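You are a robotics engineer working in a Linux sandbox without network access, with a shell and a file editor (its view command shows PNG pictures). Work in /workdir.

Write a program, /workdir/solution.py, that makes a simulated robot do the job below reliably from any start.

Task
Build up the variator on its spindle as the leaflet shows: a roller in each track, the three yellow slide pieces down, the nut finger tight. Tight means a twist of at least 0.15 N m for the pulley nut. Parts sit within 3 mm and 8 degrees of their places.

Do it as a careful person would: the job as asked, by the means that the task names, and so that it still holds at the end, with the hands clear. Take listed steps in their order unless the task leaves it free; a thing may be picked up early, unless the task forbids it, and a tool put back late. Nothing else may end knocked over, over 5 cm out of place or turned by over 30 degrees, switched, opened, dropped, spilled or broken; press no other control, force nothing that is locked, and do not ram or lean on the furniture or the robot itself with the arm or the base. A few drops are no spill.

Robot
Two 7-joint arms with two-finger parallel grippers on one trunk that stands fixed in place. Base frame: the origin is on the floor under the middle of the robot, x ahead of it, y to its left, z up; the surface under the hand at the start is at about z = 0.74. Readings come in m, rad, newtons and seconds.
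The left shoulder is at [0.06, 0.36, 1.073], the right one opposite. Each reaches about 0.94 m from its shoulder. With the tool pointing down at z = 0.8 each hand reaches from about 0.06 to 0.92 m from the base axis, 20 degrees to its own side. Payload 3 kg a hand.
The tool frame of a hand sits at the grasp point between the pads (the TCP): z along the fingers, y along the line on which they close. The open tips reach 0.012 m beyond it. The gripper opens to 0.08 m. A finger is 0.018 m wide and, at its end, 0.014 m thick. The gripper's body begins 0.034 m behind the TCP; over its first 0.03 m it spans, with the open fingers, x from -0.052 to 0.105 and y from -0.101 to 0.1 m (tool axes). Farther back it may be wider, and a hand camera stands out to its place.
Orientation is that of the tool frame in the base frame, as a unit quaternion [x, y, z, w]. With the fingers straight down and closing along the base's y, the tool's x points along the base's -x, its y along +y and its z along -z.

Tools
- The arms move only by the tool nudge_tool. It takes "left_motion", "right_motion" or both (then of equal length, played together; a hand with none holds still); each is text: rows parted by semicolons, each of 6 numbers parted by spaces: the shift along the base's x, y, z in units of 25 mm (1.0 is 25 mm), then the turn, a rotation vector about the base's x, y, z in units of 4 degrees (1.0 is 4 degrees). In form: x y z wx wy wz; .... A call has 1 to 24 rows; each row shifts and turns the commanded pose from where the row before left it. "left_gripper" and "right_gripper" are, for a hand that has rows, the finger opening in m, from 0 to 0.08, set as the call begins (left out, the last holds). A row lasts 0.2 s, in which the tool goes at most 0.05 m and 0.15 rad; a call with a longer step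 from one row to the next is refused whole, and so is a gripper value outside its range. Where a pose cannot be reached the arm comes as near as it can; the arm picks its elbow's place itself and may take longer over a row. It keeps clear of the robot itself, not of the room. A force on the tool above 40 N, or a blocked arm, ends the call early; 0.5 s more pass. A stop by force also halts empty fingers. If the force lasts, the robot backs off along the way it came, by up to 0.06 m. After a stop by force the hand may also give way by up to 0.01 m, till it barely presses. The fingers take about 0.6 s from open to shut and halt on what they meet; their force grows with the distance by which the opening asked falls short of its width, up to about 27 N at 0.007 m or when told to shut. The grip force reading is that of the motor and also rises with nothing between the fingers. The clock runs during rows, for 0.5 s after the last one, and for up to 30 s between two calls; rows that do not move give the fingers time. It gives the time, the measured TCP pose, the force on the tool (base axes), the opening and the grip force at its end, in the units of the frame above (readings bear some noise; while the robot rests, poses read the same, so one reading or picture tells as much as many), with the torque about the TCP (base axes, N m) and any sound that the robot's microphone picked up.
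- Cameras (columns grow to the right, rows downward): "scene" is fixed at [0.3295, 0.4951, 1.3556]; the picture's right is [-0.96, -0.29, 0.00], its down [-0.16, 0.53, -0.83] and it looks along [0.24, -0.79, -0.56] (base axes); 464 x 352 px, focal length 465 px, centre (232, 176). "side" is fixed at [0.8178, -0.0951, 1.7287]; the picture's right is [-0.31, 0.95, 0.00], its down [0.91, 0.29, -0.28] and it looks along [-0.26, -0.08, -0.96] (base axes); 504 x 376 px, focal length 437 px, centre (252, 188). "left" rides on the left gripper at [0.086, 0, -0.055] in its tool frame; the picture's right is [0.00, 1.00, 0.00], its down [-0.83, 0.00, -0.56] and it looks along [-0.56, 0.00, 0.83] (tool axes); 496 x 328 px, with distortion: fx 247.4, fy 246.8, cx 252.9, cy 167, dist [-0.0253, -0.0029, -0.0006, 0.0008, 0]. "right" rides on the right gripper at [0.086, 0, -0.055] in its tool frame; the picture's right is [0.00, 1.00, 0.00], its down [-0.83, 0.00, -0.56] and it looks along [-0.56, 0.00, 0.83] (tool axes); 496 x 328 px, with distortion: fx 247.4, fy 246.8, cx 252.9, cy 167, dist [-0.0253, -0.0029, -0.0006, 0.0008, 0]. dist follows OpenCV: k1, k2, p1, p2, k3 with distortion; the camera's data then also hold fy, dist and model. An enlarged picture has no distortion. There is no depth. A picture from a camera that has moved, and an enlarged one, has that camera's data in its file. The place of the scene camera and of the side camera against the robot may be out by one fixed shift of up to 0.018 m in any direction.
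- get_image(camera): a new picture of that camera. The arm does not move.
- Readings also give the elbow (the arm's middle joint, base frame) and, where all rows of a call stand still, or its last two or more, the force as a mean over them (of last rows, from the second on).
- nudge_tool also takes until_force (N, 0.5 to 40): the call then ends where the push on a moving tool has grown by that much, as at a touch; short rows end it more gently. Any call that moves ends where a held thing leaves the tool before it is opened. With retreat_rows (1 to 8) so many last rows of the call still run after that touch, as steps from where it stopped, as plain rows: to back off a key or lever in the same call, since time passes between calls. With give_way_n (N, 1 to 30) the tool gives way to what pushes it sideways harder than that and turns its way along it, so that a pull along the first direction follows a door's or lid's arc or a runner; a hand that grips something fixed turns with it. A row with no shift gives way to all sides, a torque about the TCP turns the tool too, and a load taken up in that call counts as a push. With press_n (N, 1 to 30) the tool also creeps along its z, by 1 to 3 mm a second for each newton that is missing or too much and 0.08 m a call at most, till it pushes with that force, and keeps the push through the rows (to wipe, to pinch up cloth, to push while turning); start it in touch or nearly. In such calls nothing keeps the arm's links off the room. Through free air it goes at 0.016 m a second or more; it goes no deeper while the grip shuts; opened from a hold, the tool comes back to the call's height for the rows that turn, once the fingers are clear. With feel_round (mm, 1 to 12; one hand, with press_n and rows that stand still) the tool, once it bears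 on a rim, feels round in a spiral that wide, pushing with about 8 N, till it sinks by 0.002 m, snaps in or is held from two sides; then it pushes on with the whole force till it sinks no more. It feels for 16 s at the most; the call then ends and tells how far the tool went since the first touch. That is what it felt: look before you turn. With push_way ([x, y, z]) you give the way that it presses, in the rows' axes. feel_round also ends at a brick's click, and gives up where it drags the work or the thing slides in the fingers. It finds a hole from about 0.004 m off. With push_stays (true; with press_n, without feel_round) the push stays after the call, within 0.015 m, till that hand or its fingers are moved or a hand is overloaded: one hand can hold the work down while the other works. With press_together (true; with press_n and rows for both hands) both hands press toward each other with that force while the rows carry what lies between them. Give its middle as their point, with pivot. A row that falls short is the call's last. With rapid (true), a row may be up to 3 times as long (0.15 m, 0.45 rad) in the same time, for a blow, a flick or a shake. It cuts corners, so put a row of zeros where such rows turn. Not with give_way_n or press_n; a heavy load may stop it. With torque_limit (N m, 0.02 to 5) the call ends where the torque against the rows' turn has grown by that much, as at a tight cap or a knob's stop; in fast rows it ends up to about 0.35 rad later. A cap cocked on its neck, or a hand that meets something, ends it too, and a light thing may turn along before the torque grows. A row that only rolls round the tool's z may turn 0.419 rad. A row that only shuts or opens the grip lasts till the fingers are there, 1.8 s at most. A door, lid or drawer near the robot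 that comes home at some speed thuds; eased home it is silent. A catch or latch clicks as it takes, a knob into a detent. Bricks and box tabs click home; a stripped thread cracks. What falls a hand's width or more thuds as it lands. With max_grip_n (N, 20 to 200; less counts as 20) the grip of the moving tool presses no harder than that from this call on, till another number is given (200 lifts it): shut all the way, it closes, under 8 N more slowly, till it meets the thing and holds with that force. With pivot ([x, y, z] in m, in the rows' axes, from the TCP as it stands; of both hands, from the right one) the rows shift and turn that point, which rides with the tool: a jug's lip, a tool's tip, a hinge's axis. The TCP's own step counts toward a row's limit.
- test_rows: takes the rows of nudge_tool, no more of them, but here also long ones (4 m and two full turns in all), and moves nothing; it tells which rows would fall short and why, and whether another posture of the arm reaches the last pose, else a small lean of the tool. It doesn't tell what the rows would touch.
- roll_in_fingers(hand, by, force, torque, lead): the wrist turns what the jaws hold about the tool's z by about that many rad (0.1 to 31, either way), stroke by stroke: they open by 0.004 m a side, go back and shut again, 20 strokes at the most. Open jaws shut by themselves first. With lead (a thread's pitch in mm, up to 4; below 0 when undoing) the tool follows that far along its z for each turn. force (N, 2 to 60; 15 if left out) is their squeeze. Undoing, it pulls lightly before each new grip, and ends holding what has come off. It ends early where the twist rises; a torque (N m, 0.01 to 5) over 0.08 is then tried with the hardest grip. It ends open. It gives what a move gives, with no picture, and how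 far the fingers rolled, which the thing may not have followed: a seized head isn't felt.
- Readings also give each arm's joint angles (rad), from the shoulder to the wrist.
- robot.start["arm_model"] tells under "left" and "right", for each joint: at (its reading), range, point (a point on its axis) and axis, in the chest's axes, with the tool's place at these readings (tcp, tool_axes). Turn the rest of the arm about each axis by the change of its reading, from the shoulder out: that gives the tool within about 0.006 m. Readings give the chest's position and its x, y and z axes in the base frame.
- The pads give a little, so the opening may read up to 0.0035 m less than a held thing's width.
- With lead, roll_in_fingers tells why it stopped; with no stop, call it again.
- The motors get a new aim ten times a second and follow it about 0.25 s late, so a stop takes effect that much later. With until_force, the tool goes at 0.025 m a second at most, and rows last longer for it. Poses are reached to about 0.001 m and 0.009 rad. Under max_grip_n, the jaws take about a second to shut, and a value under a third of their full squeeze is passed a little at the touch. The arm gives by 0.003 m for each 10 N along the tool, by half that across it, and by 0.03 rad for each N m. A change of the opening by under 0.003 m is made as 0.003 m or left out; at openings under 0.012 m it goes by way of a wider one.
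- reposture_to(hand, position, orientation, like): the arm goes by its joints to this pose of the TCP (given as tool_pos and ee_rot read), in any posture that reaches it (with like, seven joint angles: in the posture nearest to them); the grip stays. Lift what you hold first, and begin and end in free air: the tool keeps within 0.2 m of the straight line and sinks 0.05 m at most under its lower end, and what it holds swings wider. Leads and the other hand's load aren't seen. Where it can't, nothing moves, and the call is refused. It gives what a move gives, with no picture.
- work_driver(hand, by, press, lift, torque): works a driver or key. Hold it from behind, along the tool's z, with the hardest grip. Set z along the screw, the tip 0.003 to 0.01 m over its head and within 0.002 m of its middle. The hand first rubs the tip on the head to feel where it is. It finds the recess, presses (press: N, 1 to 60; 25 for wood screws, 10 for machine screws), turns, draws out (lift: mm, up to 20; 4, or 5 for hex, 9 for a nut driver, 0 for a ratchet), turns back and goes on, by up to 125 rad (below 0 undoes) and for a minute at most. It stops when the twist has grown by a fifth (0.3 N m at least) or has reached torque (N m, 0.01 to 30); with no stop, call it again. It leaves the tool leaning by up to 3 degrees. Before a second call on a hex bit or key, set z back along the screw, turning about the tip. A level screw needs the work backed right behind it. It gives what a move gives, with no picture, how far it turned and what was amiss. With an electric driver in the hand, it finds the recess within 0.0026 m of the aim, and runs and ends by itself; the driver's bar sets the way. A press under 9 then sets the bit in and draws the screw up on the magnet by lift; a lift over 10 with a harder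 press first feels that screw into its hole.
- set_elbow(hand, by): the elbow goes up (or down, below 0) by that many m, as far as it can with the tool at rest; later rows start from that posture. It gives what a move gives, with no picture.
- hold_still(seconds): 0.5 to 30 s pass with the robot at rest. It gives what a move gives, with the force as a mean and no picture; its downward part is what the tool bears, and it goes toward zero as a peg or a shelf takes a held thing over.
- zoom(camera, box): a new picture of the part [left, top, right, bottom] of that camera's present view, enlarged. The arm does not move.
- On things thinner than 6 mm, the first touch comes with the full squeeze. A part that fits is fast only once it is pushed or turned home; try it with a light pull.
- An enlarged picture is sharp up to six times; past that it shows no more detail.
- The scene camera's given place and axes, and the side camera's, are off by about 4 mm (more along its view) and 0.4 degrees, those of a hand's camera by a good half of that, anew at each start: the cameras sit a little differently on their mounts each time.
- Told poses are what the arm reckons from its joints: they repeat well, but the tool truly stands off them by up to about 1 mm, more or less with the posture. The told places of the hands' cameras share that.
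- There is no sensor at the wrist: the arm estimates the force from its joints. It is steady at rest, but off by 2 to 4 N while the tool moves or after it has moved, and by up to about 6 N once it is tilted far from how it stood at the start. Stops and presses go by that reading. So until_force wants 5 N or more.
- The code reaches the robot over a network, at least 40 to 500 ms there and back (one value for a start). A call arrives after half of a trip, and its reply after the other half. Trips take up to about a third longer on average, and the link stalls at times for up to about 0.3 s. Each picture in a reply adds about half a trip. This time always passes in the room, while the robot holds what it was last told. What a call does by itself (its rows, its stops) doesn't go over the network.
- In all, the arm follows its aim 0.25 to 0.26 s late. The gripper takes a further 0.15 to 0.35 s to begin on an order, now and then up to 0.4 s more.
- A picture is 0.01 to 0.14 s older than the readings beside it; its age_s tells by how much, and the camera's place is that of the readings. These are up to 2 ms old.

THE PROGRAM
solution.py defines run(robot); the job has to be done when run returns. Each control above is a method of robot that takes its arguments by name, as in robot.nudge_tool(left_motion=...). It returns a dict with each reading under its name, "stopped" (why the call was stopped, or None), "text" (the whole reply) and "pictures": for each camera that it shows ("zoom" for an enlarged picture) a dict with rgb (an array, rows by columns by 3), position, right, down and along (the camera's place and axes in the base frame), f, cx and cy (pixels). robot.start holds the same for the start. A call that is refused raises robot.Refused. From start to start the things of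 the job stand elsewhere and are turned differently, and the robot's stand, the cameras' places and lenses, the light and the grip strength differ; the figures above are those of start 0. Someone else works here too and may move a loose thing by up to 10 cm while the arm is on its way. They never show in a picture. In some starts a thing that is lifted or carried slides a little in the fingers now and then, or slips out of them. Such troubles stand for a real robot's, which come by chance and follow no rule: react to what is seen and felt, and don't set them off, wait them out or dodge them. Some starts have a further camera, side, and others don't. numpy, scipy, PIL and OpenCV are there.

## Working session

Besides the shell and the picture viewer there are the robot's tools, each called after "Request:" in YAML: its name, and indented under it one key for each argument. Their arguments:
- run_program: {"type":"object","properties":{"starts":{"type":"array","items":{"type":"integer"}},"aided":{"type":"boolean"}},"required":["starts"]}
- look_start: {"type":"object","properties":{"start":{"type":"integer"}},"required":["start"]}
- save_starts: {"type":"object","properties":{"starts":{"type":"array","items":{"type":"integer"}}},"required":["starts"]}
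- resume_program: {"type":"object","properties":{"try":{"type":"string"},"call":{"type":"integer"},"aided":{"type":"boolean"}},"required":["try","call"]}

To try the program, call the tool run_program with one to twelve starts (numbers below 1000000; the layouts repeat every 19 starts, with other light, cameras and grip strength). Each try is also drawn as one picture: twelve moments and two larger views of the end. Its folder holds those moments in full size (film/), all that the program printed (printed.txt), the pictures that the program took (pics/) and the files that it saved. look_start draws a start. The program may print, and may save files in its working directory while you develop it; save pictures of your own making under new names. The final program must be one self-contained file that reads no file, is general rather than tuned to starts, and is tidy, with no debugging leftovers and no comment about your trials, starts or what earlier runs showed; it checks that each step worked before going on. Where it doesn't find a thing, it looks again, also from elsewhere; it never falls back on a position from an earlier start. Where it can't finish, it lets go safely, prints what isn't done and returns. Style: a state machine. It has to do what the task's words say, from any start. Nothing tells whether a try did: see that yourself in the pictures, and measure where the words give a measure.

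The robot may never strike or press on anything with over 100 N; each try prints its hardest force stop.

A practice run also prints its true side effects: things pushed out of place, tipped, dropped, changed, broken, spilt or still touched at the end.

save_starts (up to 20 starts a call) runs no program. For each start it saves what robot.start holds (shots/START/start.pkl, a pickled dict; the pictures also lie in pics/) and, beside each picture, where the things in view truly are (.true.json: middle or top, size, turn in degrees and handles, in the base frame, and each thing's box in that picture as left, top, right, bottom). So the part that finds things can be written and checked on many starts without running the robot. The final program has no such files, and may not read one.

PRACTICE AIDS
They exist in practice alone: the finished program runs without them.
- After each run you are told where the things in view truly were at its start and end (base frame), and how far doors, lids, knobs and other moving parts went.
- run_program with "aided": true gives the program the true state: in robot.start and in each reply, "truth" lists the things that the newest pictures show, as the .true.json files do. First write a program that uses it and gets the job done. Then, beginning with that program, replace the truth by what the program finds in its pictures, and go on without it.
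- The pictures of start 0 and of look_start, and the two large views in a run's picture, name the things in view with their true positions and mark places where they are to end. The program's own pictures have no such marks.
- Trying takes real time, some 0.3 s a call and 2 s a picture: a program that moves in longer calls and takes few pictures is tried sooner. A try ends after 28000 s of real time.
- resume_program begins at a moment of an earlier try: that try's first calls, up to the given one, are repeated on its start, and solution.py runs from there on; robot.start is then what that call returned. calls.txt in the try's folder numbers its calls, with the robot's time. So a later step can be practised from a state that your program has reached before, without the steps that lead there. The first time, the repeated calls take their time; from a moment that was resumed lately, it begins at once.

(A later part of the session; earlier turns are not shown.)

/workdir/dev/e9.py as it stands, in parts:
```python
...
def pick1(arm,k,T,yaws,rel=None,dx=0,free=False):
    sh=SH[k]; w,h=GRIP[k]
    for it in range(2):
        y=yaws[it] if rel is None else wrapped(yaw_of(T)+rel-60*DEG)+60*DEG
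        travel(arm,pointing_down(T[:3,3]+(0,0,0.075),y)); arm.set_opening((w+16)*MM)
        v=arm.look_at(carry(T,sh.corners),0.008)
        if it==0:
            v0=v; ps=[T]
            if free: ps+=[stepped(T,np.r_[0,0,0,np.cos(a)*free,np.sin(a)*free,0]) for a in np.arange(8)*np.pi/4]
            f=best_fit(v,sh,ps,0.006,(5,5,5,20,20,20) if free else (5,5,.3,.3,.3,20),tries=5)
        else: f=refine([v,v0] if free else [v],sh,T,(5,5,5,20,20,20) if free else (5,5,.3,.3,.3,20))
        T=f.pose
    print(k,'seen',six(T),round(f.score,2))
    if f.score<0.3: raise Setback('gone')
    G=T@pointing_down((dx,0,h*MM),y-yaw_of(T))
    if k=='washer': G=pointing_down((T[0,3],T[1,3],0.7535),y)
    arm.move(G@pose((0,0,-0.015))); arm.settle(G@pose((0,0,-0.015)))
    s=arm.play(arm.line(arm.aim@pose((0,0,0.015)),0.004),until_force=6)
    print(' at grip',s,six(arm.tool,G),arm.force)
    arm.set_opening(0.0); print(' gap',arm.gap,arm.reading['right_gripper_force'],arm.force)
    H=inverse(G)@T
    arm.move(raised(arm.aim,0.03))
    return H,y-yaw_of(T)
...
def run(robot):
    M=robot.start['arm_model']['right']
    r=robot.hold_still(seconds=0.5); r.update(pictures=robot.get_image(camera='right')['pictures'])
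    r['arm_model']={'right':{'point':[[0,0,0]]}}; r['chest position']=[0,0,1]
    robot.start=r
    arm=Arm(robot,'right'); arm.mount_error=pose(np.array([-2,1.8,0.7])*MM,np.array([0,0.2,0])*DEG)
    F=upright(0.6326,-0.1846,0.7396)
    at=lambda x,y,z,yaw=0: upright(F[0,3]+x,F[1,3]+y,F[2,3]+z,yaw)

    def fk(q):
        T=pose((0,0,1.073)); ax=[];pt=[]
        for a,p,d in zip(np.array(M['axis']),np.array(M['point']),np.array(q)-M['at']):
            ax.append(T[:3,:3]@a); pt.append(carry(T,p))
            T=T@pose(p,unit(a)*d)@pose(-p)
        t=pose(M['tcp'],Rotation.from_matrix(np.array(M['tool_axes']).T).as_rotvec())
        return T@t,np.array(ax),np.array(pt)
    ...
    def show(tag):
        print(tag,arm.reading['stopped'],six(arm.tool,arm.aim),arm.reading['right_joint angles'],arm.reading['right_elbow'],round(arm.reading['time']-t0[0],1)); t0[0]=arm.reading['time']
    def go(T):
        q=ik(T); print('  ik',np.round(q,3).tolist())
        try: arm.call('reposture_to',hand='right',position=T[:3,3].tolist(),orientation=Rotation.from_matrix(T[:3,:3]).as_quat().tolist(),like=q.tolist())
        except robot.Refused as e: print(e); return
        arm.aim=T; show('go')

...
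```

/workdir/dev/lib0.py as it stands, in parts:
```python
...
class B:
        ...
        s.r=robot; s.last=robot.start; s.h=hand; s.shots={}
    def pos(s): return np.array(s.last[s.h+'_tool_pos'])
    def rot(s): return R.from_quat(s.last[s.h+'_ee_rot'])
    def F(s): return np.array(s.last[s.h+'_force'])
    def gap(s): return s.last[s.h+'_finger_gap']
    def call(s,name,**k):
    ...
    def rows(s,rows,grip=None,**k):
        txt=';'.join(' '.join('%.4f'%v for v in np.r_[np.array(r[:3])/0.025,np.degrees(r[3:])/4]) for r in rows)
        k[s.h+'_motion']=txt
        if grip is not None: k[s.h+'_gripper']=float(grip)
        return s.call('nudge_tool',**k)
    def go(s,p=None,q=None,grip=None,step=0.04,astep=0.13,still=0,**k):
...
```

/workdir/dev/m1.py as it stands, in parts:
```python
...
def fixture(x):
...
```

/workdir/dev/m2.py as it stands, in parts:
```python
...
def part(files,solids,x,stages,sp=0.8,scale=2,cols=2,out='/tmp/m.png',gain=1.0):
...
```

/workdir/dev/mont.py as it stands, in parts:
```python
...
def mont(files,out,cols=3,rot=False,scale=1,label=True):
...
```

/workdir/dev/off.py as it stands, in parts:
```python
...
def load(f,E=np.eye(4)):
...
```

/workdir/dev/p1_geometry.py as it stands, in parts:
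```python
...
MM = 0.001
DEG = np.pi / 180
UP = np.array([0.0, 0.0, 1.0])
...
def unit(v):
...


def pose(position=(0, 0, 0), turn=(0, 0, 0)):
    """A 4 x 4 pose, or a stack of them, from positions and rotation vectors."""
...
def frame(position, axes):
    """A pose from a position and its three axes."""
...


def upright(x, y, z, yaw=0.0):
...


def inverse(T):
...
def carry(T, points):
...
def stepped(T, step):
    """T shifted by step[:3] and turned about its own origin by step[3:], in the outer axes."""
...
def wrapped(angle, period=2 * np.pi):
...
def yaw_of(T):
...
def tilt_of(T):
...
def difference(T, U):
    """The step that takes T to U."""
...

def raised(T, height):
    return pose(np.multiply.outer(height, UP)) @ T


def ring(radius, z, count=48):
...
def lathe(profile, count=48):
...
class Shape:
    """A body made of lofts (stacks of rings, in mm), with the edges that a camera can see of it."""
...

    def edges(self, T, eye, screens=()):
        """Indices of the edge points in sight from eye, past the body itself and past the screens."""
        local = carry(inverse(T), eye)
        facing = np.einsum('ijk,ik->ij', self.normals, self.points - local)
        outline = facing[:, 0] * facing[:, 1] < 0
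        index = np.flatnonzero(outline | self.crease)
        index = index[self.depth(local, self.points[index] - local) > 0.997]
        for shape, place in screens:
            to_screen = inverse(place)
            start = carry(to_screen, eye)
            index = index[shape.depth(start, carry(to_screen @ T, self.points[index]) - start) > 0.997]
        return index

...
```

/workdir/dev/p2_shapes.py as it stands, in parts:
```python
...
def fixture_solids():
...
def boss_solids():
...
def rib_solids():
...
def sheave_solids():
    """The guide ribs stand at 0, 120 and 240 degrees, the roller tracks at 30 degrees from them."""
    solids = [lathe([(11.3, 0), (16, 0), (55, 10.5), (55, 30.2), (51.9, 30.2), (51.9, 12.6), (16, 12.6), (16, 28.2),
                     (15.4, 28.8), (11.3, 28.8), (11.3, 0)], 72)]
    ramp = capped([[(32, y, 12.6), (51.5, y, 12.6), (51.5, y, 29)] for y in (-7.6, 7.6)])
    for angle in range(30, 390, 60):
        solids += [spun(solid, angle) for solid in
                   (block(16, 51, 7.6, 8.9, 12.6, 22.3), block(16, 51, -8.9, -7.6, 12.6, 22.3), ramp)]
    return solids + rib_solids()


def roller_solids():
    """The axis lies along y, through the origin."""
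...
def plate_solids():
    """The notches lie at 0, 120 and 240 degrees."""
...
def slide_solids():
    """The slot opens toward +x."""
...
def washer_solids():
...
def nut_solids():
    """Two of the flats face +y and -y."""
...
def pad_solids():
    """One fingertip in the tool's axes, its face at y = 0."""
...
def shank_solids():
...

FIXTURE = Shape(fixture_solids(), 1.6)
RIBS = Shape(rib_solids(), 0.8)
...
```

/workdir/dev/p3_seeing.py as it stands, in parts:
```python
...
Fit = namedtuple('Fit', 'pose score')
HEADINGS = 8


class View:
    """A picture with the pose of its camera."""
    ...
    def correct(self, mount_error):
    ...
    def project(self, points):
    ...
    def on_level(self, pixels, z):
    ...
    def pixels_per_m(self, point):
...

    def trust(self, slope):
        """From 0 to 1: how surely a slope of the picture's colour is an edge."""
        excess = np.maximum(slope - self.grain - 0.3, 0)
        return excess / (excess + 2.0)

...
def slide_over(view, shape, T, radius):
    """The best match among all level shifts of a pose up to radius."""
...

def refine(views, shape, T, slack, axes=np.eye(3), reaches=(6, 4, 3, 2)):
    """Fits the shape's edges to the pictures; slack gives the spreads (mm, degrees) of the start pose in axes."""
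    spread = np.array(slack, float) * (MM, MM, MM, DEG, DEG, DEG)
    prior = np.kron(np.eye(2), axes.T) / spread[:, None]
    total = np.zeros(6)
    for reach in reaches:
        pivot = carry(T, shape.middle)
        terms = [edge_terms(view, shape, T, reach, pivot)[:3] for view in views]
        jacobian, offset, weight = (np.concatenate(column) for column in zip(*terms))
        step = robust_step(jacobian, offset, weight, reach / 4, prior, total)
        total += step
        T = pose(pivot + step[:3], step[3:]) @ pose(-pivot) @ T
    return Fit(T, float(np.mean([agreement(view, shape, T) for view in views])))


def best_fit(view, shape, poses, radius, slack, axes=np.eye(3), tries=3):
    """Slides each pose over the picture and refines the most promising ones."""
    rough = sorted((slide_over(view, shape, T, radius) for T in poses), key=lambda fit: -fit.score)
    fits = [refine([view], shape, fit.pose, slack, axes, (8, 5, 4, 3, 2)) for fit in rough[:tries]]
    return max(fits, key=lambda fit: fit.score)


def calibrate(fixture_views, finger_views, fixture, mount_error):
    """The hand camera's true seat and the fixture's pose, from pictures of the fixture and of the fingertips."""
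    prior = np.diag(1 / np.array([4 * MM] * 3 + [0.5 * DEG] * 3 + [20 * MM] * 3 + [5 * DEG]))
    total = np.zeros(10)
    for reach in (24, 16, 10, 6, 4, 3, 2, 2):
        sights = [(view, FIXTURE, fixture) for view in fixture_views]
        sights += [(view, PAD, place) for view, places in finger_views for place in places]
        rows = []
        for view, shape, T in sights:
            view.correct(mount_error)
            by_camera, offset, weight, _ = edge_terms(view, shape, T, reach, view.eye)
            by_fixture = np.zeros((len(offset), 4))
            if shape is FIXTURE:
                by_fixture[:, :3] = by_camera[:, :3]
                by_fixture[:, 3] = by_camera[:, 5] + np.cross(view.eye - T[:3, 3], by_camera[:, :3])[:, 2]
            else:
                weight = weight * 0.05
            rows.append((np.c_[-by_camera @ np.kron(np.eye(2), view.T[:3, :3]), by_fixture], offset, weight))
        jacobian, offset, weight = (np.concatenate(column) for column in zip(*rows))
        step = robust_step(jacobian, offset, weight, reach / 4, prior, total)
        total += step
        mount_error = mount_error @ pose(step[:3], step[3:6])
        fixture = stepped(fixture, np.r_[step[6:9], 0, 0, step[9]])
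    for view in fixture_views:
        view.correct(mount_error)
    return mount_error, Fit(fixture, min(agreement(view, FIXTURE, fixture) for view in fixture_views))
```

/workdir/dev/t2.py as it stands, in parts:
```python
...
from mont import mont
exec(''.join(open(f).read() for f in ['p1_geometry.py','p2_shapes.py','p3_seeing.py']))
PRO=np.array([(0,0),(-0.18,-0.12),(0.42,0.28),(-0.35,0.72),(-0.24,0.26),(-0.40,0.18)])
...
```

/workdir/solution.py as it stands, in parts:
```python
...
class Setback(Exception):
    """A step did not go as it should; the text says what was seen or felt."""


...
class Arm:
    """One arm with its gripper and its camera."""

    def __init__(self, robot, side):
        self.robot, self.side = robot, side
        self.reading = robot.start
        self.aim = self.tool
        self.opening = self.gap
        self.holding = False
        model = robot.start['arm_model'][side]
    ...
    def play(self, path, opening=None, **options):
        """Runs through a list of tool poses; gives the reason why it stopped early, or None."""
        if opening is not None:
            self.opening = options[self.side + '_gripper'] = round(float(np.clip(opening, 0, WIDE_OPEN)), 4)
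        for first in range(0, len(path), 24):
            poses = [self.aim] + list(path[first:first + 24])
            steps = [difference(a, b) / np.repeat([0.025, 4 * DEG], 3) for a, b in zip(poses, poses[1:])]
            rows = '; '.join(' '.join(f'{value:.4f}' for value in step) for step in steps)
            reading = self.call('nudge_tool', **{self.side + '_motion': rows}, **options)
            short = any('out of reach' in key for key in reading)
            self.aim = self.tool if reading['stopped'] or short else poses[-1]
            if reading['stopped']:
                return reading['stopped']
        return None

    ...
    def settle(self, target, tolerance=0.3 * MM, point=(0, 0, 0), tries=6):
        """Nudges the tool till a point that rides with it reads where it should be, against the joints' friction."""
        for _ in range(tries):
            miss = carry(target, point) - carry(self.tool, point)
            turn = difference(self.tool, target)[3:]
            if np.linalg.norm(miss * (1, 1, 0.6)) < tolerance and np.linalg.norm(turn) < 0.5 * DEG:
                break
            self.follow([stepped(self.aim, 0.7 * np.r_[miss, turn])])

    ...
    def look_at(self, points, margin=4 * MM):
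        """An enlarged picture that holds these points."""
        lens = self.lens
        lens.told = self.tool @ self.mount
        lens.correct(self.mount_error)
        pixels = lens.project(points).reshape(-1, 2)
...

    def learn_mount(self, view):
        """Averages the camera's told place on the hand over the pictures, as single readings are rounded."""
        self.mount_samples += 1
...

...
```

View /tmp/m.png

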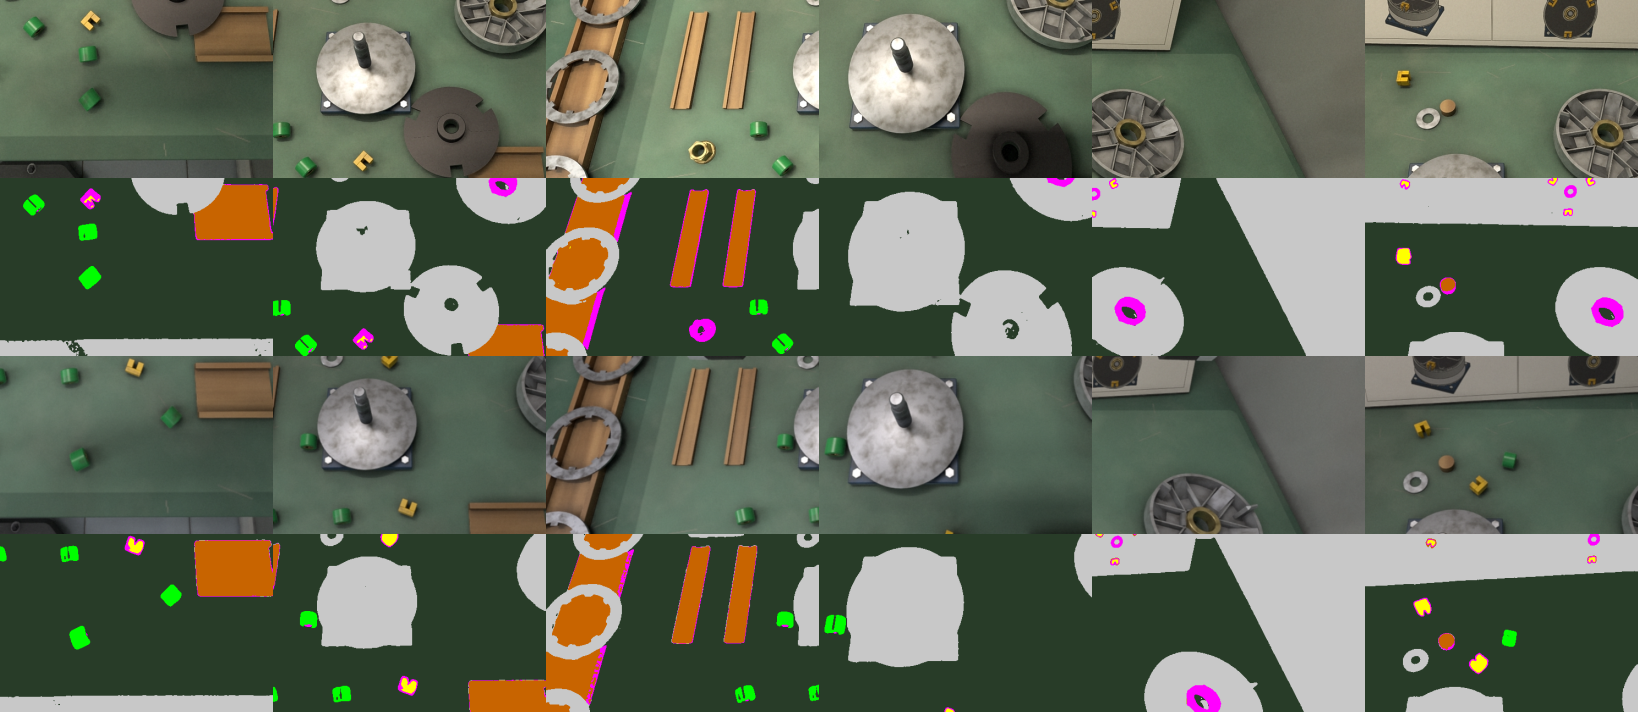

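```bash
cd /workdir/dev; python3 - <<'EOF'
s=open('p1_geometry.py').read()
s=s.replace('''def raised(T, height):''','''def turn_onto(a, b):
    """The least turn that takes the direction a to b, as a rotation vector."""
    axis = np.cross(a, b) + (1e-9, 0, 0)
    return unit(axis) * np.arctan2(np.linalg.norm(axis), np.dot(a, b))


def raised(T, height):''')
s=s.replace('''    def edges(self, T, eye, screens=()):''','''    def skin(self, spacing):
        """Points all over the surface, about spacing (mm) apart."""
        points = [self.corners]
        for triangle in self.triangles:
            count = int(2 * np.ptp(triangle, axis=0).max() / (spacing * MM)) + 1
            u, v = np.triu_indices(count + 1)
            points.append(np.c_[u, v - u, count - v] @ triangle / count)
        points = np.concatenate(points)
        return points[np.unique(np.round(points / (spacing * MM)), axis=0, return_index=True)[1]]

    def edges(self, T, eye, screens=()):''')
open('p1_geometry.py','w').write(s)

s=open('p2_shapes.py').read()
s=s[:s.index("FIXTURE = Shape(")]
s=s.replace("(51.9, 12.6), (16, 12.6), (16, 28.2)","(51.9, 11.5), (16, 11.5), (16, 28.2)").replace("[(32, y, 12.6), (51.5, y, 12.6), (51.5, y, 29)]","[(31, y, 11.5), (51.5, y, 11.5), (51.5, y, 29)]").replace("8.9, 12.6, 22.3","8.9, 11.5, 22.3").replace("-7.6, 12.6, 22.3","-7.6, 11.5, 22.3")
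s+='''def palm_solids():
    return [block(-22, 22, -104, 104, -60, -34), block(-32, 32, -104, 104, -105, -60),
            block(-54, -28, -19, 19, -86, -44), block(74, 114, -16, 16, -88, -48), block(32, 74, -12, 12, -100, -64)]


def wrist_solids():
    return [lathe([(0, -270), (58, -270), (58, -105), (0, -105)], 16)]


FIXTURE = Shape(fixture_solids(), 1.6)
RIBS = Shape(rib_solids(), 0.8)
PAD = Shape(pad_solids(), 0.6)
FINGER = Shape([solid * (1.04, 1.02, 1.04) - (0, 0.2, 0) for solid in pad_solids() + shank_solids()], 2)
PALM = Shape(palm_solids(), 5)
TIP = 12.5 * MM
SPINDLE_TOP = 92 * MM
TIP_SKIN = PAD.skin(3.5) + (0, 0, TIP - PAD.corners[:, 2].max())
ARM_SKIN = np.concatenate([PALM.skin(9), Shape(wrist_solids(), 5).skin(30)])
SHANK_SKIN = Shape(shank_solids(), 2).skin(5)
FIXTURE_POSTS = [(0, 0, 0, 7, 92), (0, 0, 0, 30, 31), (0, 0, 0, 55, 27)]
FIXTURE_POSTS += [(x, y, 0, 10, 16) for x in (-41, 41) for y in (-41, 41)]


def both_fingers(points, gap):
    side = points + (0, gap / 2, 0)
    return np.concatenate([side, side * (1, -1, 1)])


# ---------------------------------------------------------------- the kinds of parts

DOWN = pose(turn=(0, np.pi, 0))
MAT, GREY, GREEN, GOLD, WOOD, UNSEEN = range(6)
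X, Y, Z = np.eye(3)
ALL_ROUND = ring(1, 0, 24)
Grip = namedtuple('Grip', 'centre axes width bite')


def pointing_down(position, yaw=0.0, pitch=0.0):
    """A tool pose; at yaw 0 the camera is on the robot's side, and a positive pitch lifts it."""
    return upright(*position, yaw) @ DOWN @ pose(turn=(0, pitch, 0))


@dataclass(eq=False)
class Kind:
    """What is known of one kind of part. Lengths are in mm and angles in degrees.

    grips: where the pads can take it, along which lines, and how far down the tips go past that place;
        it is fitted with the first one.
    posts: upright tubes (x, y, inner radius, outer radius, top) that enclose it.
    seat: the radius and the height of its place, from the foot of the fixture.
    entry, drop: how far above its place it begins to engage, and from how far it may be let go.
    period: the turn after which it looks the same; spin: the axis about which it is round.
    fallen: the directions that point up when it has fallen over.
    lean: how far it may lean on a rest; tipping: the tilt from which it still drops upright.
    """
    name: str
    shape: Shape
    paint: int
    grips: list
    posts: list
    seat: tuple
    entry: float
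    drop: float
    count: int = 1
    period: float = 0
    spin: np.ndarray = None
    fallen: tuple = ()
    lean: float = 0
    tipping: float = 5

    def __post_init__(self):
        self.skin = self.shape.skin(5)
        self.radius = np.linalg.norm(self.shape.corners - self.shape.middle, axis=1).max()

    def up(self, T):
        """The direction in it that points up when it is ready to be fitted."""
        if self.spin is Y:
            return unit(UP - T[..., 2:3, 1] * T[..., :3, 1] + 1e-6 * T[..., :3, 2])
        return T[..., :3, 2] * (np.where(T[..., 2:3, 2] < 0, -1, 1) if self.spin is Z else 1)

    def askew(self, T):
        return np.arccos(np.clip(self.up(T)[..., 2], -1, 1))

    def plainest(self, T):
        """Among the poses in which a round part looks the same, the one with a level axis across it."""
        if self.spin is None:
            return T
        axis = T[:3, 1] if self.spin is Y else self.up(T)
        level = unit(np.cross(axis + 1e-6 * X, UP))
        axes = [level, axis, np.cross(level, axis)] if self.spin is Y else [np.cross(level, axis), level, axis]
        return frame(carry(T, self.shape.middle), axes) @ pose(-self.shape.middle)

    def standing(self, T, level):
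        """The pose moved up or down till the part bears on this level."""
        return raised(T, level - carry(T, self.shape.corners)[:, 2].min())

    def turned(self, T, turn):
        middle = carry(T, self.shape.middle)
        return pose(middle, turn) @ pose(-middle) @ T

    def at_rest(self, T, level):
        """The nearest pose in which it lies still on this level."""
        ups = [self.up(T)] + [T[:3, :3] @ unit(way) for way in self.fallen]
        return self.standing(self.turned(T, turn_onto(max(ups, key=lambda up: up[2]), UP)), level)

    def ways_to_lie(self, point, level):
        """Rough poses about a point, for all the ways in which it may lie on this level."""
        ready = [upright(0, 0, 0, yaw * DEG) for yaw in np.arange(0, self.period or 1, 12)]
        poses = ready + [pose(turn=self.lean * DEG * axis) @ T for T in ready for axis in ring(1, 0, 8) if self.lean]
        poses += [pose(turn=yaw * DEG * UP) @ pose(turn=turn_onto(unit(way), UP))
                  for way in self.fallen for yaw in (np.arange(0, 360, 15) if way is not self.spin else [0])]
        return [self.standing(pose(point - carry(T, self.shape.middle)) @ T, level) for T in poses]


BOSS = Kind('boss', Shape(boss_solids(), 0.8), GREY,
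            [Grip((0, 0, 25), ALL_ROUND, 22, 5.5), Grip((0, 0, 5), [Y, -Y], 22, 5.5)],
            [(0, 0, 0, 11, 30)], seat=(0, 30.7), entry=62, drop=8, spin=Z, fallen=(X,), tipping=20)
SHEAVE = Kind('sliding sheave', Shape(sheave_solids(), 1.5), GOLD, [Grip((0, 0, 26.5), ALL_ROUND, 32, 3)],
              [(0, 0, 0, 16, 29), (0, 0, 0, 52, 22.3), (0, 0, 52, 55, 30.2)]
              + [(x, y, 0, 2.5, 40) for radius in (45, 48, 51) for x, y, _ in ring(radius, 0, 3)],
              seat=(0, 30.4), entry=62, drop=4, period=120)
ROLLER = Kind('roller', Shape(roller_solids(), 0.6), GREEN,
              [Grip((-2.3, 0, 0), [Y, -Y], 14, -3.3), Grip((0, 0, 0), [Y, -Y], 14, 4), Grip((0, 0, 0), [X, -X], 18, 4),
               Grip((0, 0, 0), ALL_ROUND[:, (0, 2, 1)], 18, 3)],
              [(x, y, 0, 5.7, 9) for x in (-4.5, 4.5) for y in (-3.2, 3.2)],
              seat=(28, 50.4), entry=14, drop=9, count=6, period=180, spin=Y, fallen=(Y, -Y), tipping=25)
PLATE = Kind('ramp plate', Shape(plate_solids(), 1.2), GREY, [Grip((0, 0, 10), ALL_ROUND, 30, 4)],
             [(0, 0, 0, 51, 4), (0, 0, 0, 15, 14)], seat=(0, 60.5), entry=32, drop=3, period=120, lean=7)
SLIDE = Kind('slide piece', Shape(slide_solids(), 0.6), GOLD,
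             [Grip((0, 0, 11.5), [Y, -Y], 16, 3.2), Grip((-0.25, 0, 11.5), [X, -X], 13.5, 3.2)],
             [(x, y, 0, 4.8, 15) for x in (-3.4, 3) for y in (-4.2, 4.2)],
             seat=(44.6, 57.4), entry=14, drop=2.5, count=3, period=360, fallen=(X, -X, Y, -Y, -Z), tipping=18)
WASHER = Kind('washer', Shape(washer_solids(), 0.6), GREY, [Grip((0, 0, 1.5), ALL_ROUND, 28, 4)],
              [(0, 0, 0, 14, 3)], seat=(0, 74.4), entry=18, drop=8, spin=Z, lean=28, tipping=30)
NUT = Kind('nut', Shape(nut_solids(), 0.6), GOLD, [Grip((0, 0, 7.5), ALL_ROUND[2::4], 19, 3.8)],
           [(0, 0, 0, 11, 13), (0, 0, 0, 13, 2)], seat=(0, 77.3), entry=15, drop=10.5, period=60,
           fallen=(-Z, (0, 0.96, -0.28)), tipping=40)
STEPS = [BOSS, SHEAVE, ROLLER, PLATE, SLIDE, WASHER, NUT]


@dataclass(eq=False)
class Part:
    kind: Kind
    pose: np.ndarray
    seated: bool = False
    on_table: bool = True
    missed: list = field(default_factory=list)

    @property
    def middle(self):
        return carry(self.pose, self.kind.shape.middle)

    def posts(self):
        """Upright tubes that enclose it, in the base frame."""
        if tilt_of(self.pose) < 4 * DEG:
            posts = np.array(self.kind.posts) * MM
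            places = carry(self.pose, posts[:, (0, 1, 4)])
            return np.c_[places[:, :2], posts[:, 2:4], places[:, 2]]
        corners = carry(self.pose, self.kind.shape.corners)
        radius = np.linalg.norm((corners - self.middle)[:, :2], axis=1).max()
        return np.array([[*self.middle[:2], 0, radius, corners[:, 2].max()]])
'''
open('p2_shapes.py','w').write(s)

s=open('p3_seeing.py').read()
s=s.replace('''HEADINGS = 8
''','''HEADINGS = 8
TINTS = [(MAT, (0, 0)), (GREY, (-0.18, -0.12)), (GREEN, (0.42, 0.28)), (GOLD, (-0.35, 0.72)), (GOLD, (-0.24, 0.26)),
         (WOOD, (-0.40, 0.18))]
''')
s=s.replace('''    def trust(self, slope):''','''    def tint(self):
        """The colour without its brightness: the logarithms of green over red and of green over blue."""
        light = np.log(cv2.GaussianBlur(self.rgb.astype(np.float32), (0, 0), 1.2) + 8)
        return light[..., 1:2] - light[..., ::2]

    def paints(self, mat_tint):
        """For each pixel, the paint whose tint is nearest, given how the mat looks in this light."""
        names, tints = zip(*TINTS)
        misses = self.tint()[:, :, None] - np.float32(np.add(tints, mat_tint))
        return np.uint8(names)[np.argmin(np.sum(misses ** 2, axis=3), axis=2)]

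    def trust(self, slope):''')
s=s.replace('''def refine(views, shape, T, slack, axes=np.eye(3), reaches=(6, 4, 3, 2)):
    """Fits the shape's edges to the pictures; slack gives the spreads (mm, degrees) of the start pose in axes."""
    spread = np.array(slack, float) * (MM, MM, MM, DEG, DEG, DEG)
    prior = np.kron(np.eye(2), axes.T) / spread[:, None]
    total = np.zeros(6)
    for reach in reaches:
''','''def refine(views, shape, T, slack, axes=np.eye(3), spin=None):
    """Fits the shape's edges to the pictures; slack gives the spreads (mm, degrees) of the start pose in axes."""
    spread = np.array(slack, float) * (MM, MM, MM, DEG, DEG, DEG)
    prior = np.kron(np.eye(2), axes.T) / spread[:, None]
    if spin is not None:
        prior = np.vstack([prior, np.r_[0, 0, 0, T[:3, :3] @ spin] / (0.01 * DEG)])
    total = np.zeros(6)
    for reach in (10, 7, 5, 4, 3, 2):
''')
s=s.replace('''def best_fit(view, shape, poses, radius, slack, axes=np.eye(3), tries=3):''','''def best_fit(view, shape, poses, radius, slack, axes=np.eye(3), spin=None, tries=3):''')
s=s.replace("slack, axes, (8, 5, 4, 3, 2)) for fit","slack, axes, spin) for fit")
s=s.replace('''def calibrate(fixture_views''','''FREE = (6, 6, 6, 10, 10, 10)
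LEVEL = (6, 6, 0.01, 0.01, 0.01, 10)


def recognise(view, kind, point, level, table, radius, known=()):
    """The best fit of a kind of part about a point, and whether it lies plainly on the table."""
    rough = sorted((slide_over(view, kind.shape, T, radius) for T in kind.ways_to_lie(point, level) + list(known)),
                   key=lambda fit: -fit.score)
    results = []
    for fit in rough[:6 if kind.fallen or kind.lean else 3]:
        fit = refine([view], kind.shape, fit.pose, FREE, spin=kind.spin)
        results.append((fit, False))
        lying = kind.at_rest(fit.pose, table)
        middle, height = carry(fit.pose, kind.shape.middle), carry(lying, kind.shape.middle)[2]
        if abs(middle[2] - height) < 0.04 * np.linalg.norm(middle - view.eye):
            lying = pose(view.on_level(view.project(middle), height)[0] - carry(lying, kind.shape.middle)) @ lying
            results.append((refine([view], kind.shape, lying, LEVEL, spin=kind.spin), True))
    return max(results, key=lambda result: result[0].score * (1.15 if result[1] else 1))


def calibrate(fixture_views''')
open('p3_seeing.py','w').write(s)
EOF
cat > p4_arm.py <<'EOF'


# ---------------------------------------------------------------- the arm

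WIDE_OPEN = 0.08
TOUCH = 8.0


class Setback(Exception):
    """A step did not go as it should; the text says what was seen or felt."""


class Chain:
    """The joints of one arm. Its postures keep the elbow over the line from the shoulder to the wrist."""

    def __init__(self, start, side):
        model = start['arm_model'][side]
        chest = frame(start['chest position'], start['chest axes'])
        self.axes = unit(model['axis']) @ chest[:3, :3].T
        self.points = carry(chest, model['point'])
        self.tool = chest @ frame(model['tcp'], model['tool_axes'])
        self.angles = np.array(model['at'])
        self.low, self.high = (np.array(model['range']) + (0.08, -0.08)).T
        self.low[3] = 0.5
        self.shoulder = self.points[0]

    def forward(self, angles):
        """The tool poses for a stack of postures, and how each joint moves the tool there."""
        T = pose(np.zeros((len(angles), 3)))
        axes, points = [], []
        for axis, point, turn in zip(self.axes, self.points, (angles - self.angles).T):
            axes.append(T[:, :3, :3] @ axis)
            points.append(carry(T, point[None])[:, 0])
            T = T @ pose(point, np.outer(turn, axis)) @ pose(-point)
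        T = T @ self.tool
        return T, np.concatenate([np.cross(axes, T[:, :3, 3] - points), axes], axis=2).transpose(1, 2, 0)

    def solve(self, tools):
        """The postures for a stack of tool poses, and which of them the arm can take."""
        offset = tools[:, :3, 3] - 0.2 * tools[:, :3, 2] - self.shoulder
        bearing = np.arctan2(offset[:, 1], offset[:, 0])
        angles = np.tile([0, 0.4, 0, 2.0, 0, 0.8, 0], (len(tools), 1))
        angles[:, 0], angles[:, 2] = np.maximum(bearing, 0), np.minimum(bearing, 0)
        angles[:, 6] = bearing - yaw_of(tools @ DOWN)
        for _ in range(20):
            reached, jacobian = self.forward(angles)
            jacobian[:, :, 2] = 0
            miss = difference(reached, tools)
            across = np.swapaxes(jacobian, 1, 2)
            step = (across @ np.linalg.solve(jacobian @ across + 1e-5 * np.eye(6), miss[..., None]))[..., 0]
            angles += step / np.maximum(1, np.abs(step).max(1, keepdims=True) / 0.3)
        middle = (self.low[6] + self.high[6]) / 2
        angles[:, 6] = wrapped(angles[:, 6] - middle) + middle
        within = np.all((angles > self.low) & (angles < self.high), axis=1) & (np.abs(angles[:, 4]) < 1.4)
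        return angles, within & (np.abs(miss).max(1) < 0.3 * MM)


class Arm:
    """One arm with its gripper and its camera."""

    def __init__(self, robot, side):
        self.robot, self.side = robot, side
        self.reading = robot.start
        self.aim = self.tool
        self.held_gap = None
        self.chain = Chain(robot.start, side)
        self.mount_error = np.eye(4)
        self.lens = View(robot.start['pictures'][side], self.mount_error)
        self.mount = inverse(self.tool) @ self.lens.told
        self.mount_samples = 1

    @property
    def tool(self):
        turn = Rotation.from_quat(self.reading[self.side + '_ee_rot']).as_rotvec()
        return pose(self.reading[self.side + '_tool_pos'], turn)

    @property
    def gap(self):
        return self.reading[self.side + '_finger_gap']

    @property
    def angles(self):
        return np.array(self.reading[self.side + '_joint angles'])

    def call(self, control, aim=None, **arguments):
        """Gives an order that leaves the tool at aim, if it runs to its end; tells why it stopped, or None."""
        try:
            self.reading = getattr(self.robot, control)(**arguments)
        except self.robot.Refused as refusal:
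            raise Setback(f'{control} was refused: {refusal}') from refusal
        stop = self.reading['stopped']
        short = any('out of reach' in key for key in self.reading)
        self.aim = self.tool if stop or short or aim is None else aim
        if self.held_gap and (self.gap < self.held_gap - 5 * MM or 'left the tool' in (stop or '')):
            self.held_gap = None
            raise Setback('the part left the fingers')
        return stop

    def play(self, path, opening=None, **options):
        """Runs through a list of tool poses; tells why it stopped early, or None."""
        if opening is not None:
            options[self.side + '_gripper'] = round(float(np.clip(opening, 0, WIDE_OPEN)), 4)
        for first in range(0, len(path), 24):
            poses = np.array([self.aim] + list(path[first:first + 24]))
            steps = difference(poses[:-1], poses[1:]) / np.repeat([0.025, 4 * DEG], 3)
            options[self.side + '_motion'] = '; '.join(' '.join(f'{value:.4f}' for value in step) for step in steps)
            stop = self.call('nudge_tool', poses[-1], **options)
            if stop:
                return stop
        return None

    def line(self, target, stride):
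        step = difference(self.aim, target)
        count = int(np.ceil(max(np.linalg.norm(step[:3]) / stride, np.linalg.norm(step[3:]) / 0.06, 1)))
        return [stepped(self.aim, step * (k + 1) / count) for k in range(count)]

    def expect(self, target, stop):
        miss = difference(self.tool, target)
        if stop or np.linalg.norm(miss[:3]) > 5 * MM or np.linalg.norm(miss[3:]) > 3 * DEG:
            raise Setback(stop or f'the hand ended {np.linalg.norm(miss[:3]) / MM:.0f} mm from its aim')

    def move(self, target, stride=15 * MM):
        """Goes straight through free air."""
        self.expect(target, self.play(self.line(target, stride)))

    def swing(self, target, angles):
        """Goes by the joints through free air."""
        turn = Rotation.from_matrix(target[:3, :3]).as_quat()
        self.expect(target, self.call('reposture_to', target, hand=self.side, position=target[:3, 3].tolist(),
                                      orientation=turn.tolist(), like=angles.tolist()))

    def creep(self, target):
        """Goes slowly, up to the target or to a touch that a second try confirms; tells whether it touched."""
        for _ in range(4):
            before = self.tool[:3, 3]
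            if not self.play(self.line(target, 4 * MM), until_force=TOUCH):
                return False
            if np.linalg.norm(self.tool[:3, 3] - before) < 1.5 * MM or np.linalg.norm(self.tool[:3, 3] - target[:3, 3]) < 3 * MM:
                break
        return True

    def settle(self, target, point, tolerance=0.3 * MM):
        """Nudges the tool till a point that rides with it reads where it should be, against the joints' friction."""
        for _ in range(5):
            miss = carry(target, point) - carry(self.tool, point)
            turn = difference(self.tool, target)[3:]
            if np.linalg.norm(miss * (1, 1, 0.4)) < tolerance and np.linalg.norm(turn) < 0.5 * DEG:
                break
            self.move(stepped(self.aim, 0.7 * np.r_[miss, turn]))

    def open_to(self, opening):
        self.held_gap = None
        self.play([self.aim], opening)

    def finger_poses(self, tool):
        half = self.gap / 2
        return [tool @ upright(0, half, 0), tool @ upright(0, -half, 0, np.pi)]

    def view_from(self, picture):
        view = View(picture, self.mount_error)
        view.tool = view.told @ inverse(self.mount)
        view.screens = [(FINGER, place) for place in self.finger_poses(view.tool)]
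        return view

    def look(self):
        return self.view_from(self.robot.get_image(camera=self.side)['pictures'][self.side])

    def zoom(self, box):
        reply = self.robot.zoom(camera=self.side, box=[int(round(side)) for side in box])
        return self.view_from(reply['pictures']['zoom'])

    def look_at(self, points, margin=4 * MM):
        """An enlarged picture that holds these points."""
        lens = self.lens
        lens.told = self.tool @ self.mount
        lens.correct(self.mount_error)
        pixels = lens.project(points).reshape(-1, 2)
        size = np.array([lens.width, lens.height], float)
        extent = np.ptp(pixels, axis=0) + 2 * margin * lens.pixels_per_m(np.reshape(points, (-1, 3)).mean(0))
        half = size * np.clip(np.max(extent / size), 1 / 6, 0.9) / 2
        middle = np.clip((pixels.min(0) + pixels.max(0)) / 2, half, size - half)
        return self.zoom(np.r_[middle - half, middle + half])

    def look_over(self):
        """Six enlarged pictures that cover the view down to the fingertips."""
        width, height = self.lens.width, self.lens.height
        return [self.zoom([left * width, top * height, (left + 0.4) * width, (top + 0.4) * height])
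                for top in (0, 0.31) for left in (0, 0.3, 0.6)]

    def learn_mount(self, view):
        """Averages the camera's told place on the hand over the pictures, as single readings are rounded."""
        self.mount_samples += 1
        self.mount = stepped(self.mount, difference(self.mount, inverse(self.tool) @ view.told) / self.mount_samples)
EOF
cat > p5_bench.py <<'EOF'


# ---------------------------------------------------------------- the bench

Board = namedtuple('Board', 'pose half_width')
BOARD_LEAN = 33 * DEG
BOARD_HEIGHT = 0.28
LITTER_HEIGHT = 10 * MM
FAR = 0.05


def disc(radius):
    return cv2.getStructuringElement(cv2.MORPH_ELLIPSE, (2 * radius + 1, 2 * radius + 1))


def distance_to(mask):
    return cv2.distanceTransform(np.uint8(~mask), cv2.DIST_L2, 5) * MM


class Bench:
    """The fixture, the parts and what else stands about; its maps have cells of 1 mm, with rows along y."""
    CELLS = (660, 840)

    def __init__(self, fixture):
        self.fixture = fixture
        self.table = fixture[2, 3]
        self.corner = fixture[:3, 3] - (0.32, 0.42, 0)
        self.parts = []
        self.boards = []
        self.wall = -np.inf
        self.top = np.ones(self.CELLS[::-1], bool)
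        self.litter = np.full(self.CELLS[::-1], FAR)
        self.free = self.litter

    def places(self, cells):
        cells = np.asarray(cells, float)
        return self.corner + np.concatenate([cells, 0 * cells[..., :1]], axis=-1) * MM

    def read(self, chart, points):
        cells = np.clip(np.round((points[..., :2] - self.corner[:2]) / MM).astype(int), 0, np.subtract(self.CELLS, 1))
        return chart[cells[..., 1], cells[..., 0]]

    def chart(self, views, mat_tint):
        """The paints in these pictures, laid out on the table."""
        chart = np.full(self.CELLS[::-1], UNSEEN, np.uint8)
        for view in views:
            lens = np.array([[view.focal[0], 0, view.centre[0]], [0, view.focal[1], view.centre[1]], [0, 0, 1]])
            to_pixels = lens @ view.T[:3, :3].T @ np.c_[MM * X, MM * Y, self.corner - view.eye]
            piece = cv2.warpPerspective(view.paints(mat_tint), to_pixels, self.CELLS, borderValue=UNSEEN,
                                        flags=cv2.INTER_NEAREST | cv2.WARP_INVERSE_MAP)
            chart = np.where(piece == UNSEEN, chart, piece)
        return chart

    def shadow(self, eye, points, margin=3):
        """The cells that a thing with these corners hides from the eye."""
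        rays = points - eye
        cells = ((eye + rays * ((self.table - eye[2]) / rays[:, 2:]))[:, :2] - self.corner[:2]) / MM
        mask = np.zeros(self.CELLS[::-1], np.uint8)
        cv2.fillConvexPoly(mask, cv2.convexHull(np.int32(np.round(cells))), 1)
        return cv2.dilate(mask, disc(margin)) > 0

    def fixture_shadow(self, eye):
        corners = carry(self.fixture, FIXTURE.corners)
        shaft = np.linalg.norm(FIXTURE.corners[:, :2], axis=1) < 10 * MM
        block = FIXTURE.corners[:, 2] < 15 * MM
        return np.any([self.shadow(eye, corners[which]) for which in (shaft, block, ~shaft & ~block)], axis=0)

    def part_shadow(self, eye, part):
        return self.shadow(eye, carry(part.pose, part.kind.shape.corners))

    def outline_table(self, charts):
        """Finds the top of the table, the wall beside it and the feet of the leaflets that stand on it."""
        bare = cv2.morphologyEx(np.uint8(np.any([chart == MAT for chart in charts], axis=0)), cv2.MORPH_OPEN, disc(4))
        _, labels, sizes, _ = cv2.connectedComponentsWithStats(bare)
        bare = (bare > 0) & (sizes[labels, cv2.CC_STAT_AREA] > 5000)
        rows, columns = np.nonzero(bare)
        self.wall = self.corner[1] + np.percentile(rows, 0.2) * MM
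        top = np.zeros(bare.shape, np.uint8)
        cv2.fillConvexPoly(top, cv2.convexHull(np.int32(np.c_[columns, rows])), 1)
        rows = np.unique(rows)
        ends = self.places(np.c_[bare.shape[1] - np.argmax(bare[rows, ::-1], axis=1), rows])
        ends = ends[ends[:, 0] > self.fixture[0, 3] + 0.08]
        self.boards, open_ends = [], np.ones(len(ends), bool)
        while len(self.boards) < 3 and open_ends.sum() > 50:
            board, on_it = self.straightest(ends, open_ends)
            if on_it.sum() < 50:
                break
            self.boards.append(board)
            open_ends &= ~on_it
            foot = carry(board.pose, [(-0.002, -board.half_width, 0), (-0.002, board.half_width, 0),
                                      (0.3, board.half_width + 0.2, 0), (0.3, -board.half_width - 0.2, 0)])
            cv2.fillConvexPoly(top, np.int32((foot - self.corner)[:, :2] / MM), 0)
        self.top = top > 0

    @staticmethod
    def straightest(ends, open_ends):
        """The longest straight stretch among the far ends of the mat that no mat shows behind."""
        best = (None, np.zeros(len(ends), bool))
        for yaw in np.arange(-25, 25.1, 0.5) * DEG:
            depth = ends[:, 0] * np.cos(yaw) + ends[:, 1] * np.sin(yaw)
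            bins = np.round(depth[open_ends] / (2 * MM))
            values, counts = np.unique(bins, return_counts=True)
            foot = np.mean(depth[open_ends][np.abs(bins - values[np.argmax(counts)]) <= 1])
            near = open_ends & (np.abs(depth - foot) < 2 * MM)
            stretch = np.cumsum(depth > foot + 6 * MM)
            near &= stretch == np.argmax(np.bincount(stretch, near))
            if near.sum() > best[1].sum():
                first, last = ends[near][[0, -1]]
                best = Board(upright(*(first + last) / 2, yaw), np.linalg.norm(last - first) / 2 + 2 * MM), near
        return best

    def note_litter(self, charts, shadows):
        """Maps the low things that are no parts, and how far each cell is from them and from the table's edge."""
        bare = np.any([chart == MAT for chart in charts], axis=0)
        other = np.any([(chart != UNSEEN) & ~shadow for chart, shadow in zip(charts, shadows)], axis=0)
        litter = cv2.morphologyEx(np.uint8(other & ~bare & self.top), cv2.MORPH_OPEN, disc(2)) > 0
        seen = np.any([chart != UNSEEN for chart in charts], axis=0)
        self.litter = distance_to(litter)
        self.free = distance_to(litter | ~self.top | ~seen)

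    def seated(self, kind):
        return [part for part in self.parts if part.seated and part.kind is kind]

    def loose(self, kind=None):
        return [part for part in self.parts if not part.seated and kind in (None, part.kind)]

    def seats(self, kind):
        """The poses in which a part of this kind would sit right; the leaflet has one guide rib toward the robot."""
        sheave = self.seated(SHEAVE)
        centre = sheave[0].pose if sheave and kind.seat[0] else self.fixture
        first = (yaw_of(sheave[0].pose) if sheave else np.pi) + (30 * DEG if kind is ROLLER else 0)
        count = {ROLLER: 6, SHEAVE: 3, PLATE: 3, SLIDE: 3}.get(kind, 12)
        return np.array([upright(*centre[:2, 3], self.table + kind.seat[1] * MM, first + 2 * np.pi * k / count)
                         @ pose(kind.seat[0] * MM * X) for k in range(count)])

    def free_seats(self, kind):
        return np.array([seat for seat in self.seats(kind)
                         if all(np.linalg.norm(seat[:3, 3] - part.pose[:3, 3]) > 10 * MM for part in self.seated(kind))])

    def posts(self, parts):
        fixed = np.array(FIXTURE_POSTS) * MM
        places = carry(self.fixture, fixed[:, (0, 1, 4)])
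        return np.concatenate([np.c_[places[:, :2], fixed[:, 2:4], places[:, 2]]] + [part.posts() for part in parts])

    def obstacles(self, without=None):
        return self.posts([part for part in self.parts if part is not without])

    def obstacles_at_its_turn(self, part):
        """What will stand about when this part is due, with the variator as high as it gets."""
        later = STEPS[STEPS.index(part.kind):]
        others = [other for other in self.loose() if other is not part and other.kind in later]
        variator = [*self.fixture[:2, 3], 0, 55 * MM, self.table + (73 * MM if later[0] not in (BOSS, SHEAVE) else 0)]
        return np.vstack([self.posts(others), variator])

    def clearance(self, points, posts):
        """For each set of points in a stack: its least distance from the posts, the leaflets and the wall."""
        x, y, z = np.moveaxis(np.float32(points), -1, 0)
        least = np.minimum(y - np.float32(self.wall), FAR)
        for board in self.boards:
            depth, side, height = np.moveaxis(np.float32(carry(inverse(board.pose), points)), -1, 0)
            outside = [height * np.sin(BOARD_LEAN) - depth * np.cos(BOARD_LEAN), np.abs(side) - board.half_width,
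                       height - BOARD_HEIGHT]
            least = np.minimum(least, np.linalg.norm(np.maximum(outside, 0), axis=0))
        for px, py, inner, outer, top in np.float32(posts):
            near = (z < top + FAR) & (np.abs(x - px) < outer + FAR) & (np.abs(y - py) < outer + FAR)
            radius = np.hypot(x[near] - px, y[near] - py)
            aside = np.maximum(np.maximum(radius - outer, inner - radius), 0)
            least[near] = np.minimum(least[near], np.hypot(aside, np.maximum(z[near] - top, 0)))
        return least.min(axis=-1)

    def litter_clearance(self, points):
        above = np.maximum(points[..., 2] - self.table - LITTER_HEIGHT, 0)
        return np.hypot(self.read(self.litter, points), above).min(axis=-1)
EOF
cat > t3.py <<'EOF'
import pickle,json,glob,sys,time
from mont import mont
t=time.time()
exec(''.join(open(f).read() for f in ['p1_geometry.py','p2_shapes.py','p3_seeing.py','p4_arm.py','p5_bench.py']))
print(time.time()-t,len(TIP_SKIN),len(ARM_SKIN),len(SHANK_SKIN),[len(k.skin) for k in STEPS])
COL=np.array([(40,60,40),(200,200,200),(0,255,0),(0,255,255),(0,100,200),(0,0,0)],np.uint8)
ims=[]
for k in [2,3,4,5,7,8,11,12,13,16]:
    F,P=pickle.load(open(f'../runs/018_start{k}/tiles.pkl','rb')); F[2,3]=0.74
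    V=[View(p,np.eye(4)) for p in P]
    med=np.median(np.concatenate([V[i].tint().reshape(-1,2) for i in (4,7)]),0)
    b=Bench(F); t=time.time()
    ch=[b.chart(V[:6],med),b.chart(V[6:],med)]
    b.outline_table(ch)
    print(k,round(time.time()-t,2),round(b.wall-F[1,3],3),[(np.round(B.pose[:2,3]-F[:2,3],3).tolist(),round(yaw_of(B.pose)/DEG,1),round(B.half_width,3)) for B in b.boards])
    im=COL[np.where(ch[1]==UNSEEN,ch[0],ch[1])]; im[~b.top]//=2
    for B in b.boards:
        e=np.int32((carry(B.pose,[(0,-B.half_width,0),(0,B.half_width,0)])-b.corner)[:,:2]/MM); cv2.line(im,tuple(map(int,e[0])),tuple(map(int,e[1])),(0,0,255),4)
    ims.append(im[::-1])
mont(ims,'/tmp/m.png',5,scale=0.45)
EOF
python3 t3.py
```

```text
0.554628849029541 164 1300 122 [168, 1734, 63, 800, 54, 72, 96]
2 0.4 -0.351 [([0.211, 0.045], np.float64(3.0), np.float64(0.217)), ([0.323, -0.272], np.float64(0.0), np.float64(0.078)), ([0.237, 0.372], np.float64(1.0), np.float64(0.049))]
3 0.35 -0.351 [([0.226, -0.037], np.float64(-1.0), np.float64(0.216)), ([0.325, -0.012], np.float64(0.5), np.float64(0.338)), ([0.239, 0.372], np.float64(1.5), np.float64(0.049))]
4 0.35 -0.347 [([0.226, -0.075], np.float64(7.5), np.float64(0.213)), ([0.318, -0.01], np.float64(-1.0), np.float64(0.328)), ([0.237, 0.369], np.float64(-1.0), np.float64(0.052))]
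5 0.34 -0.347 [([0.207, 0.067], np.float64(3.0), np.float64(0.215)), ([0.325, -0.258], np.float64(0.0), np.float64(0.092)), ([0.238, 0.371], np.float64(1.5), np.float64(0.05))]
7 0.33 -0.352 [([0.219, 0.006], np.float64(2.0), np.float64(0.216)), ([0.324, -0.017], np.float64(0.0), np.float64(0.335)), ([0.238, 0.37], np.float64(0.0), np.float64(0.051))]
8 0.34 -0.352 [([0.231, -0.075], np.float64(4.5), np.float64(0.216)), ([0.306, 0.005], np.float64(-3.5), np.float64(0.315)), ([0.238, 0.37], np.float64(1.5), np.float64(0.051))]
11 0.35 -0.35 [([0.231, -0.036], np.float64(5.0), np.float64(0.216)), ([0.32, -0.016], np.float64(0.0), np.float64(0.336)), ([0.237, 0.37], np.float64(0.0), np.float64(0.051))]
12 0.36 -0.348 [([0.22, -0.011], np.float64(1.5), np.float64(0.215)), ([0.325, -0.015], np.float64(0.0), np.float64(0.334)), ([0.238, 0.37], np.float64(0.5), np.float64(0.051))]
13 0.36 -0.347 [([0.232, -0.019], np.float64(4.5), np.float64(0.213)), ([0.322, -0.01], np.float64(-0.5), np.float64(0.326)), ([0.236, 0.368], np.float64(0.5), np.float64(0.054))]
16 0.35 -0.351 [([0.233, -0.055], np.float64(-6.5), np.float64(0.215)), ([0.325, -0.016], np.float64(0.0), np.float64(0.338)), ([0.239, 0.371], np.float64(-1.0), np.float64(0.05))]
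```

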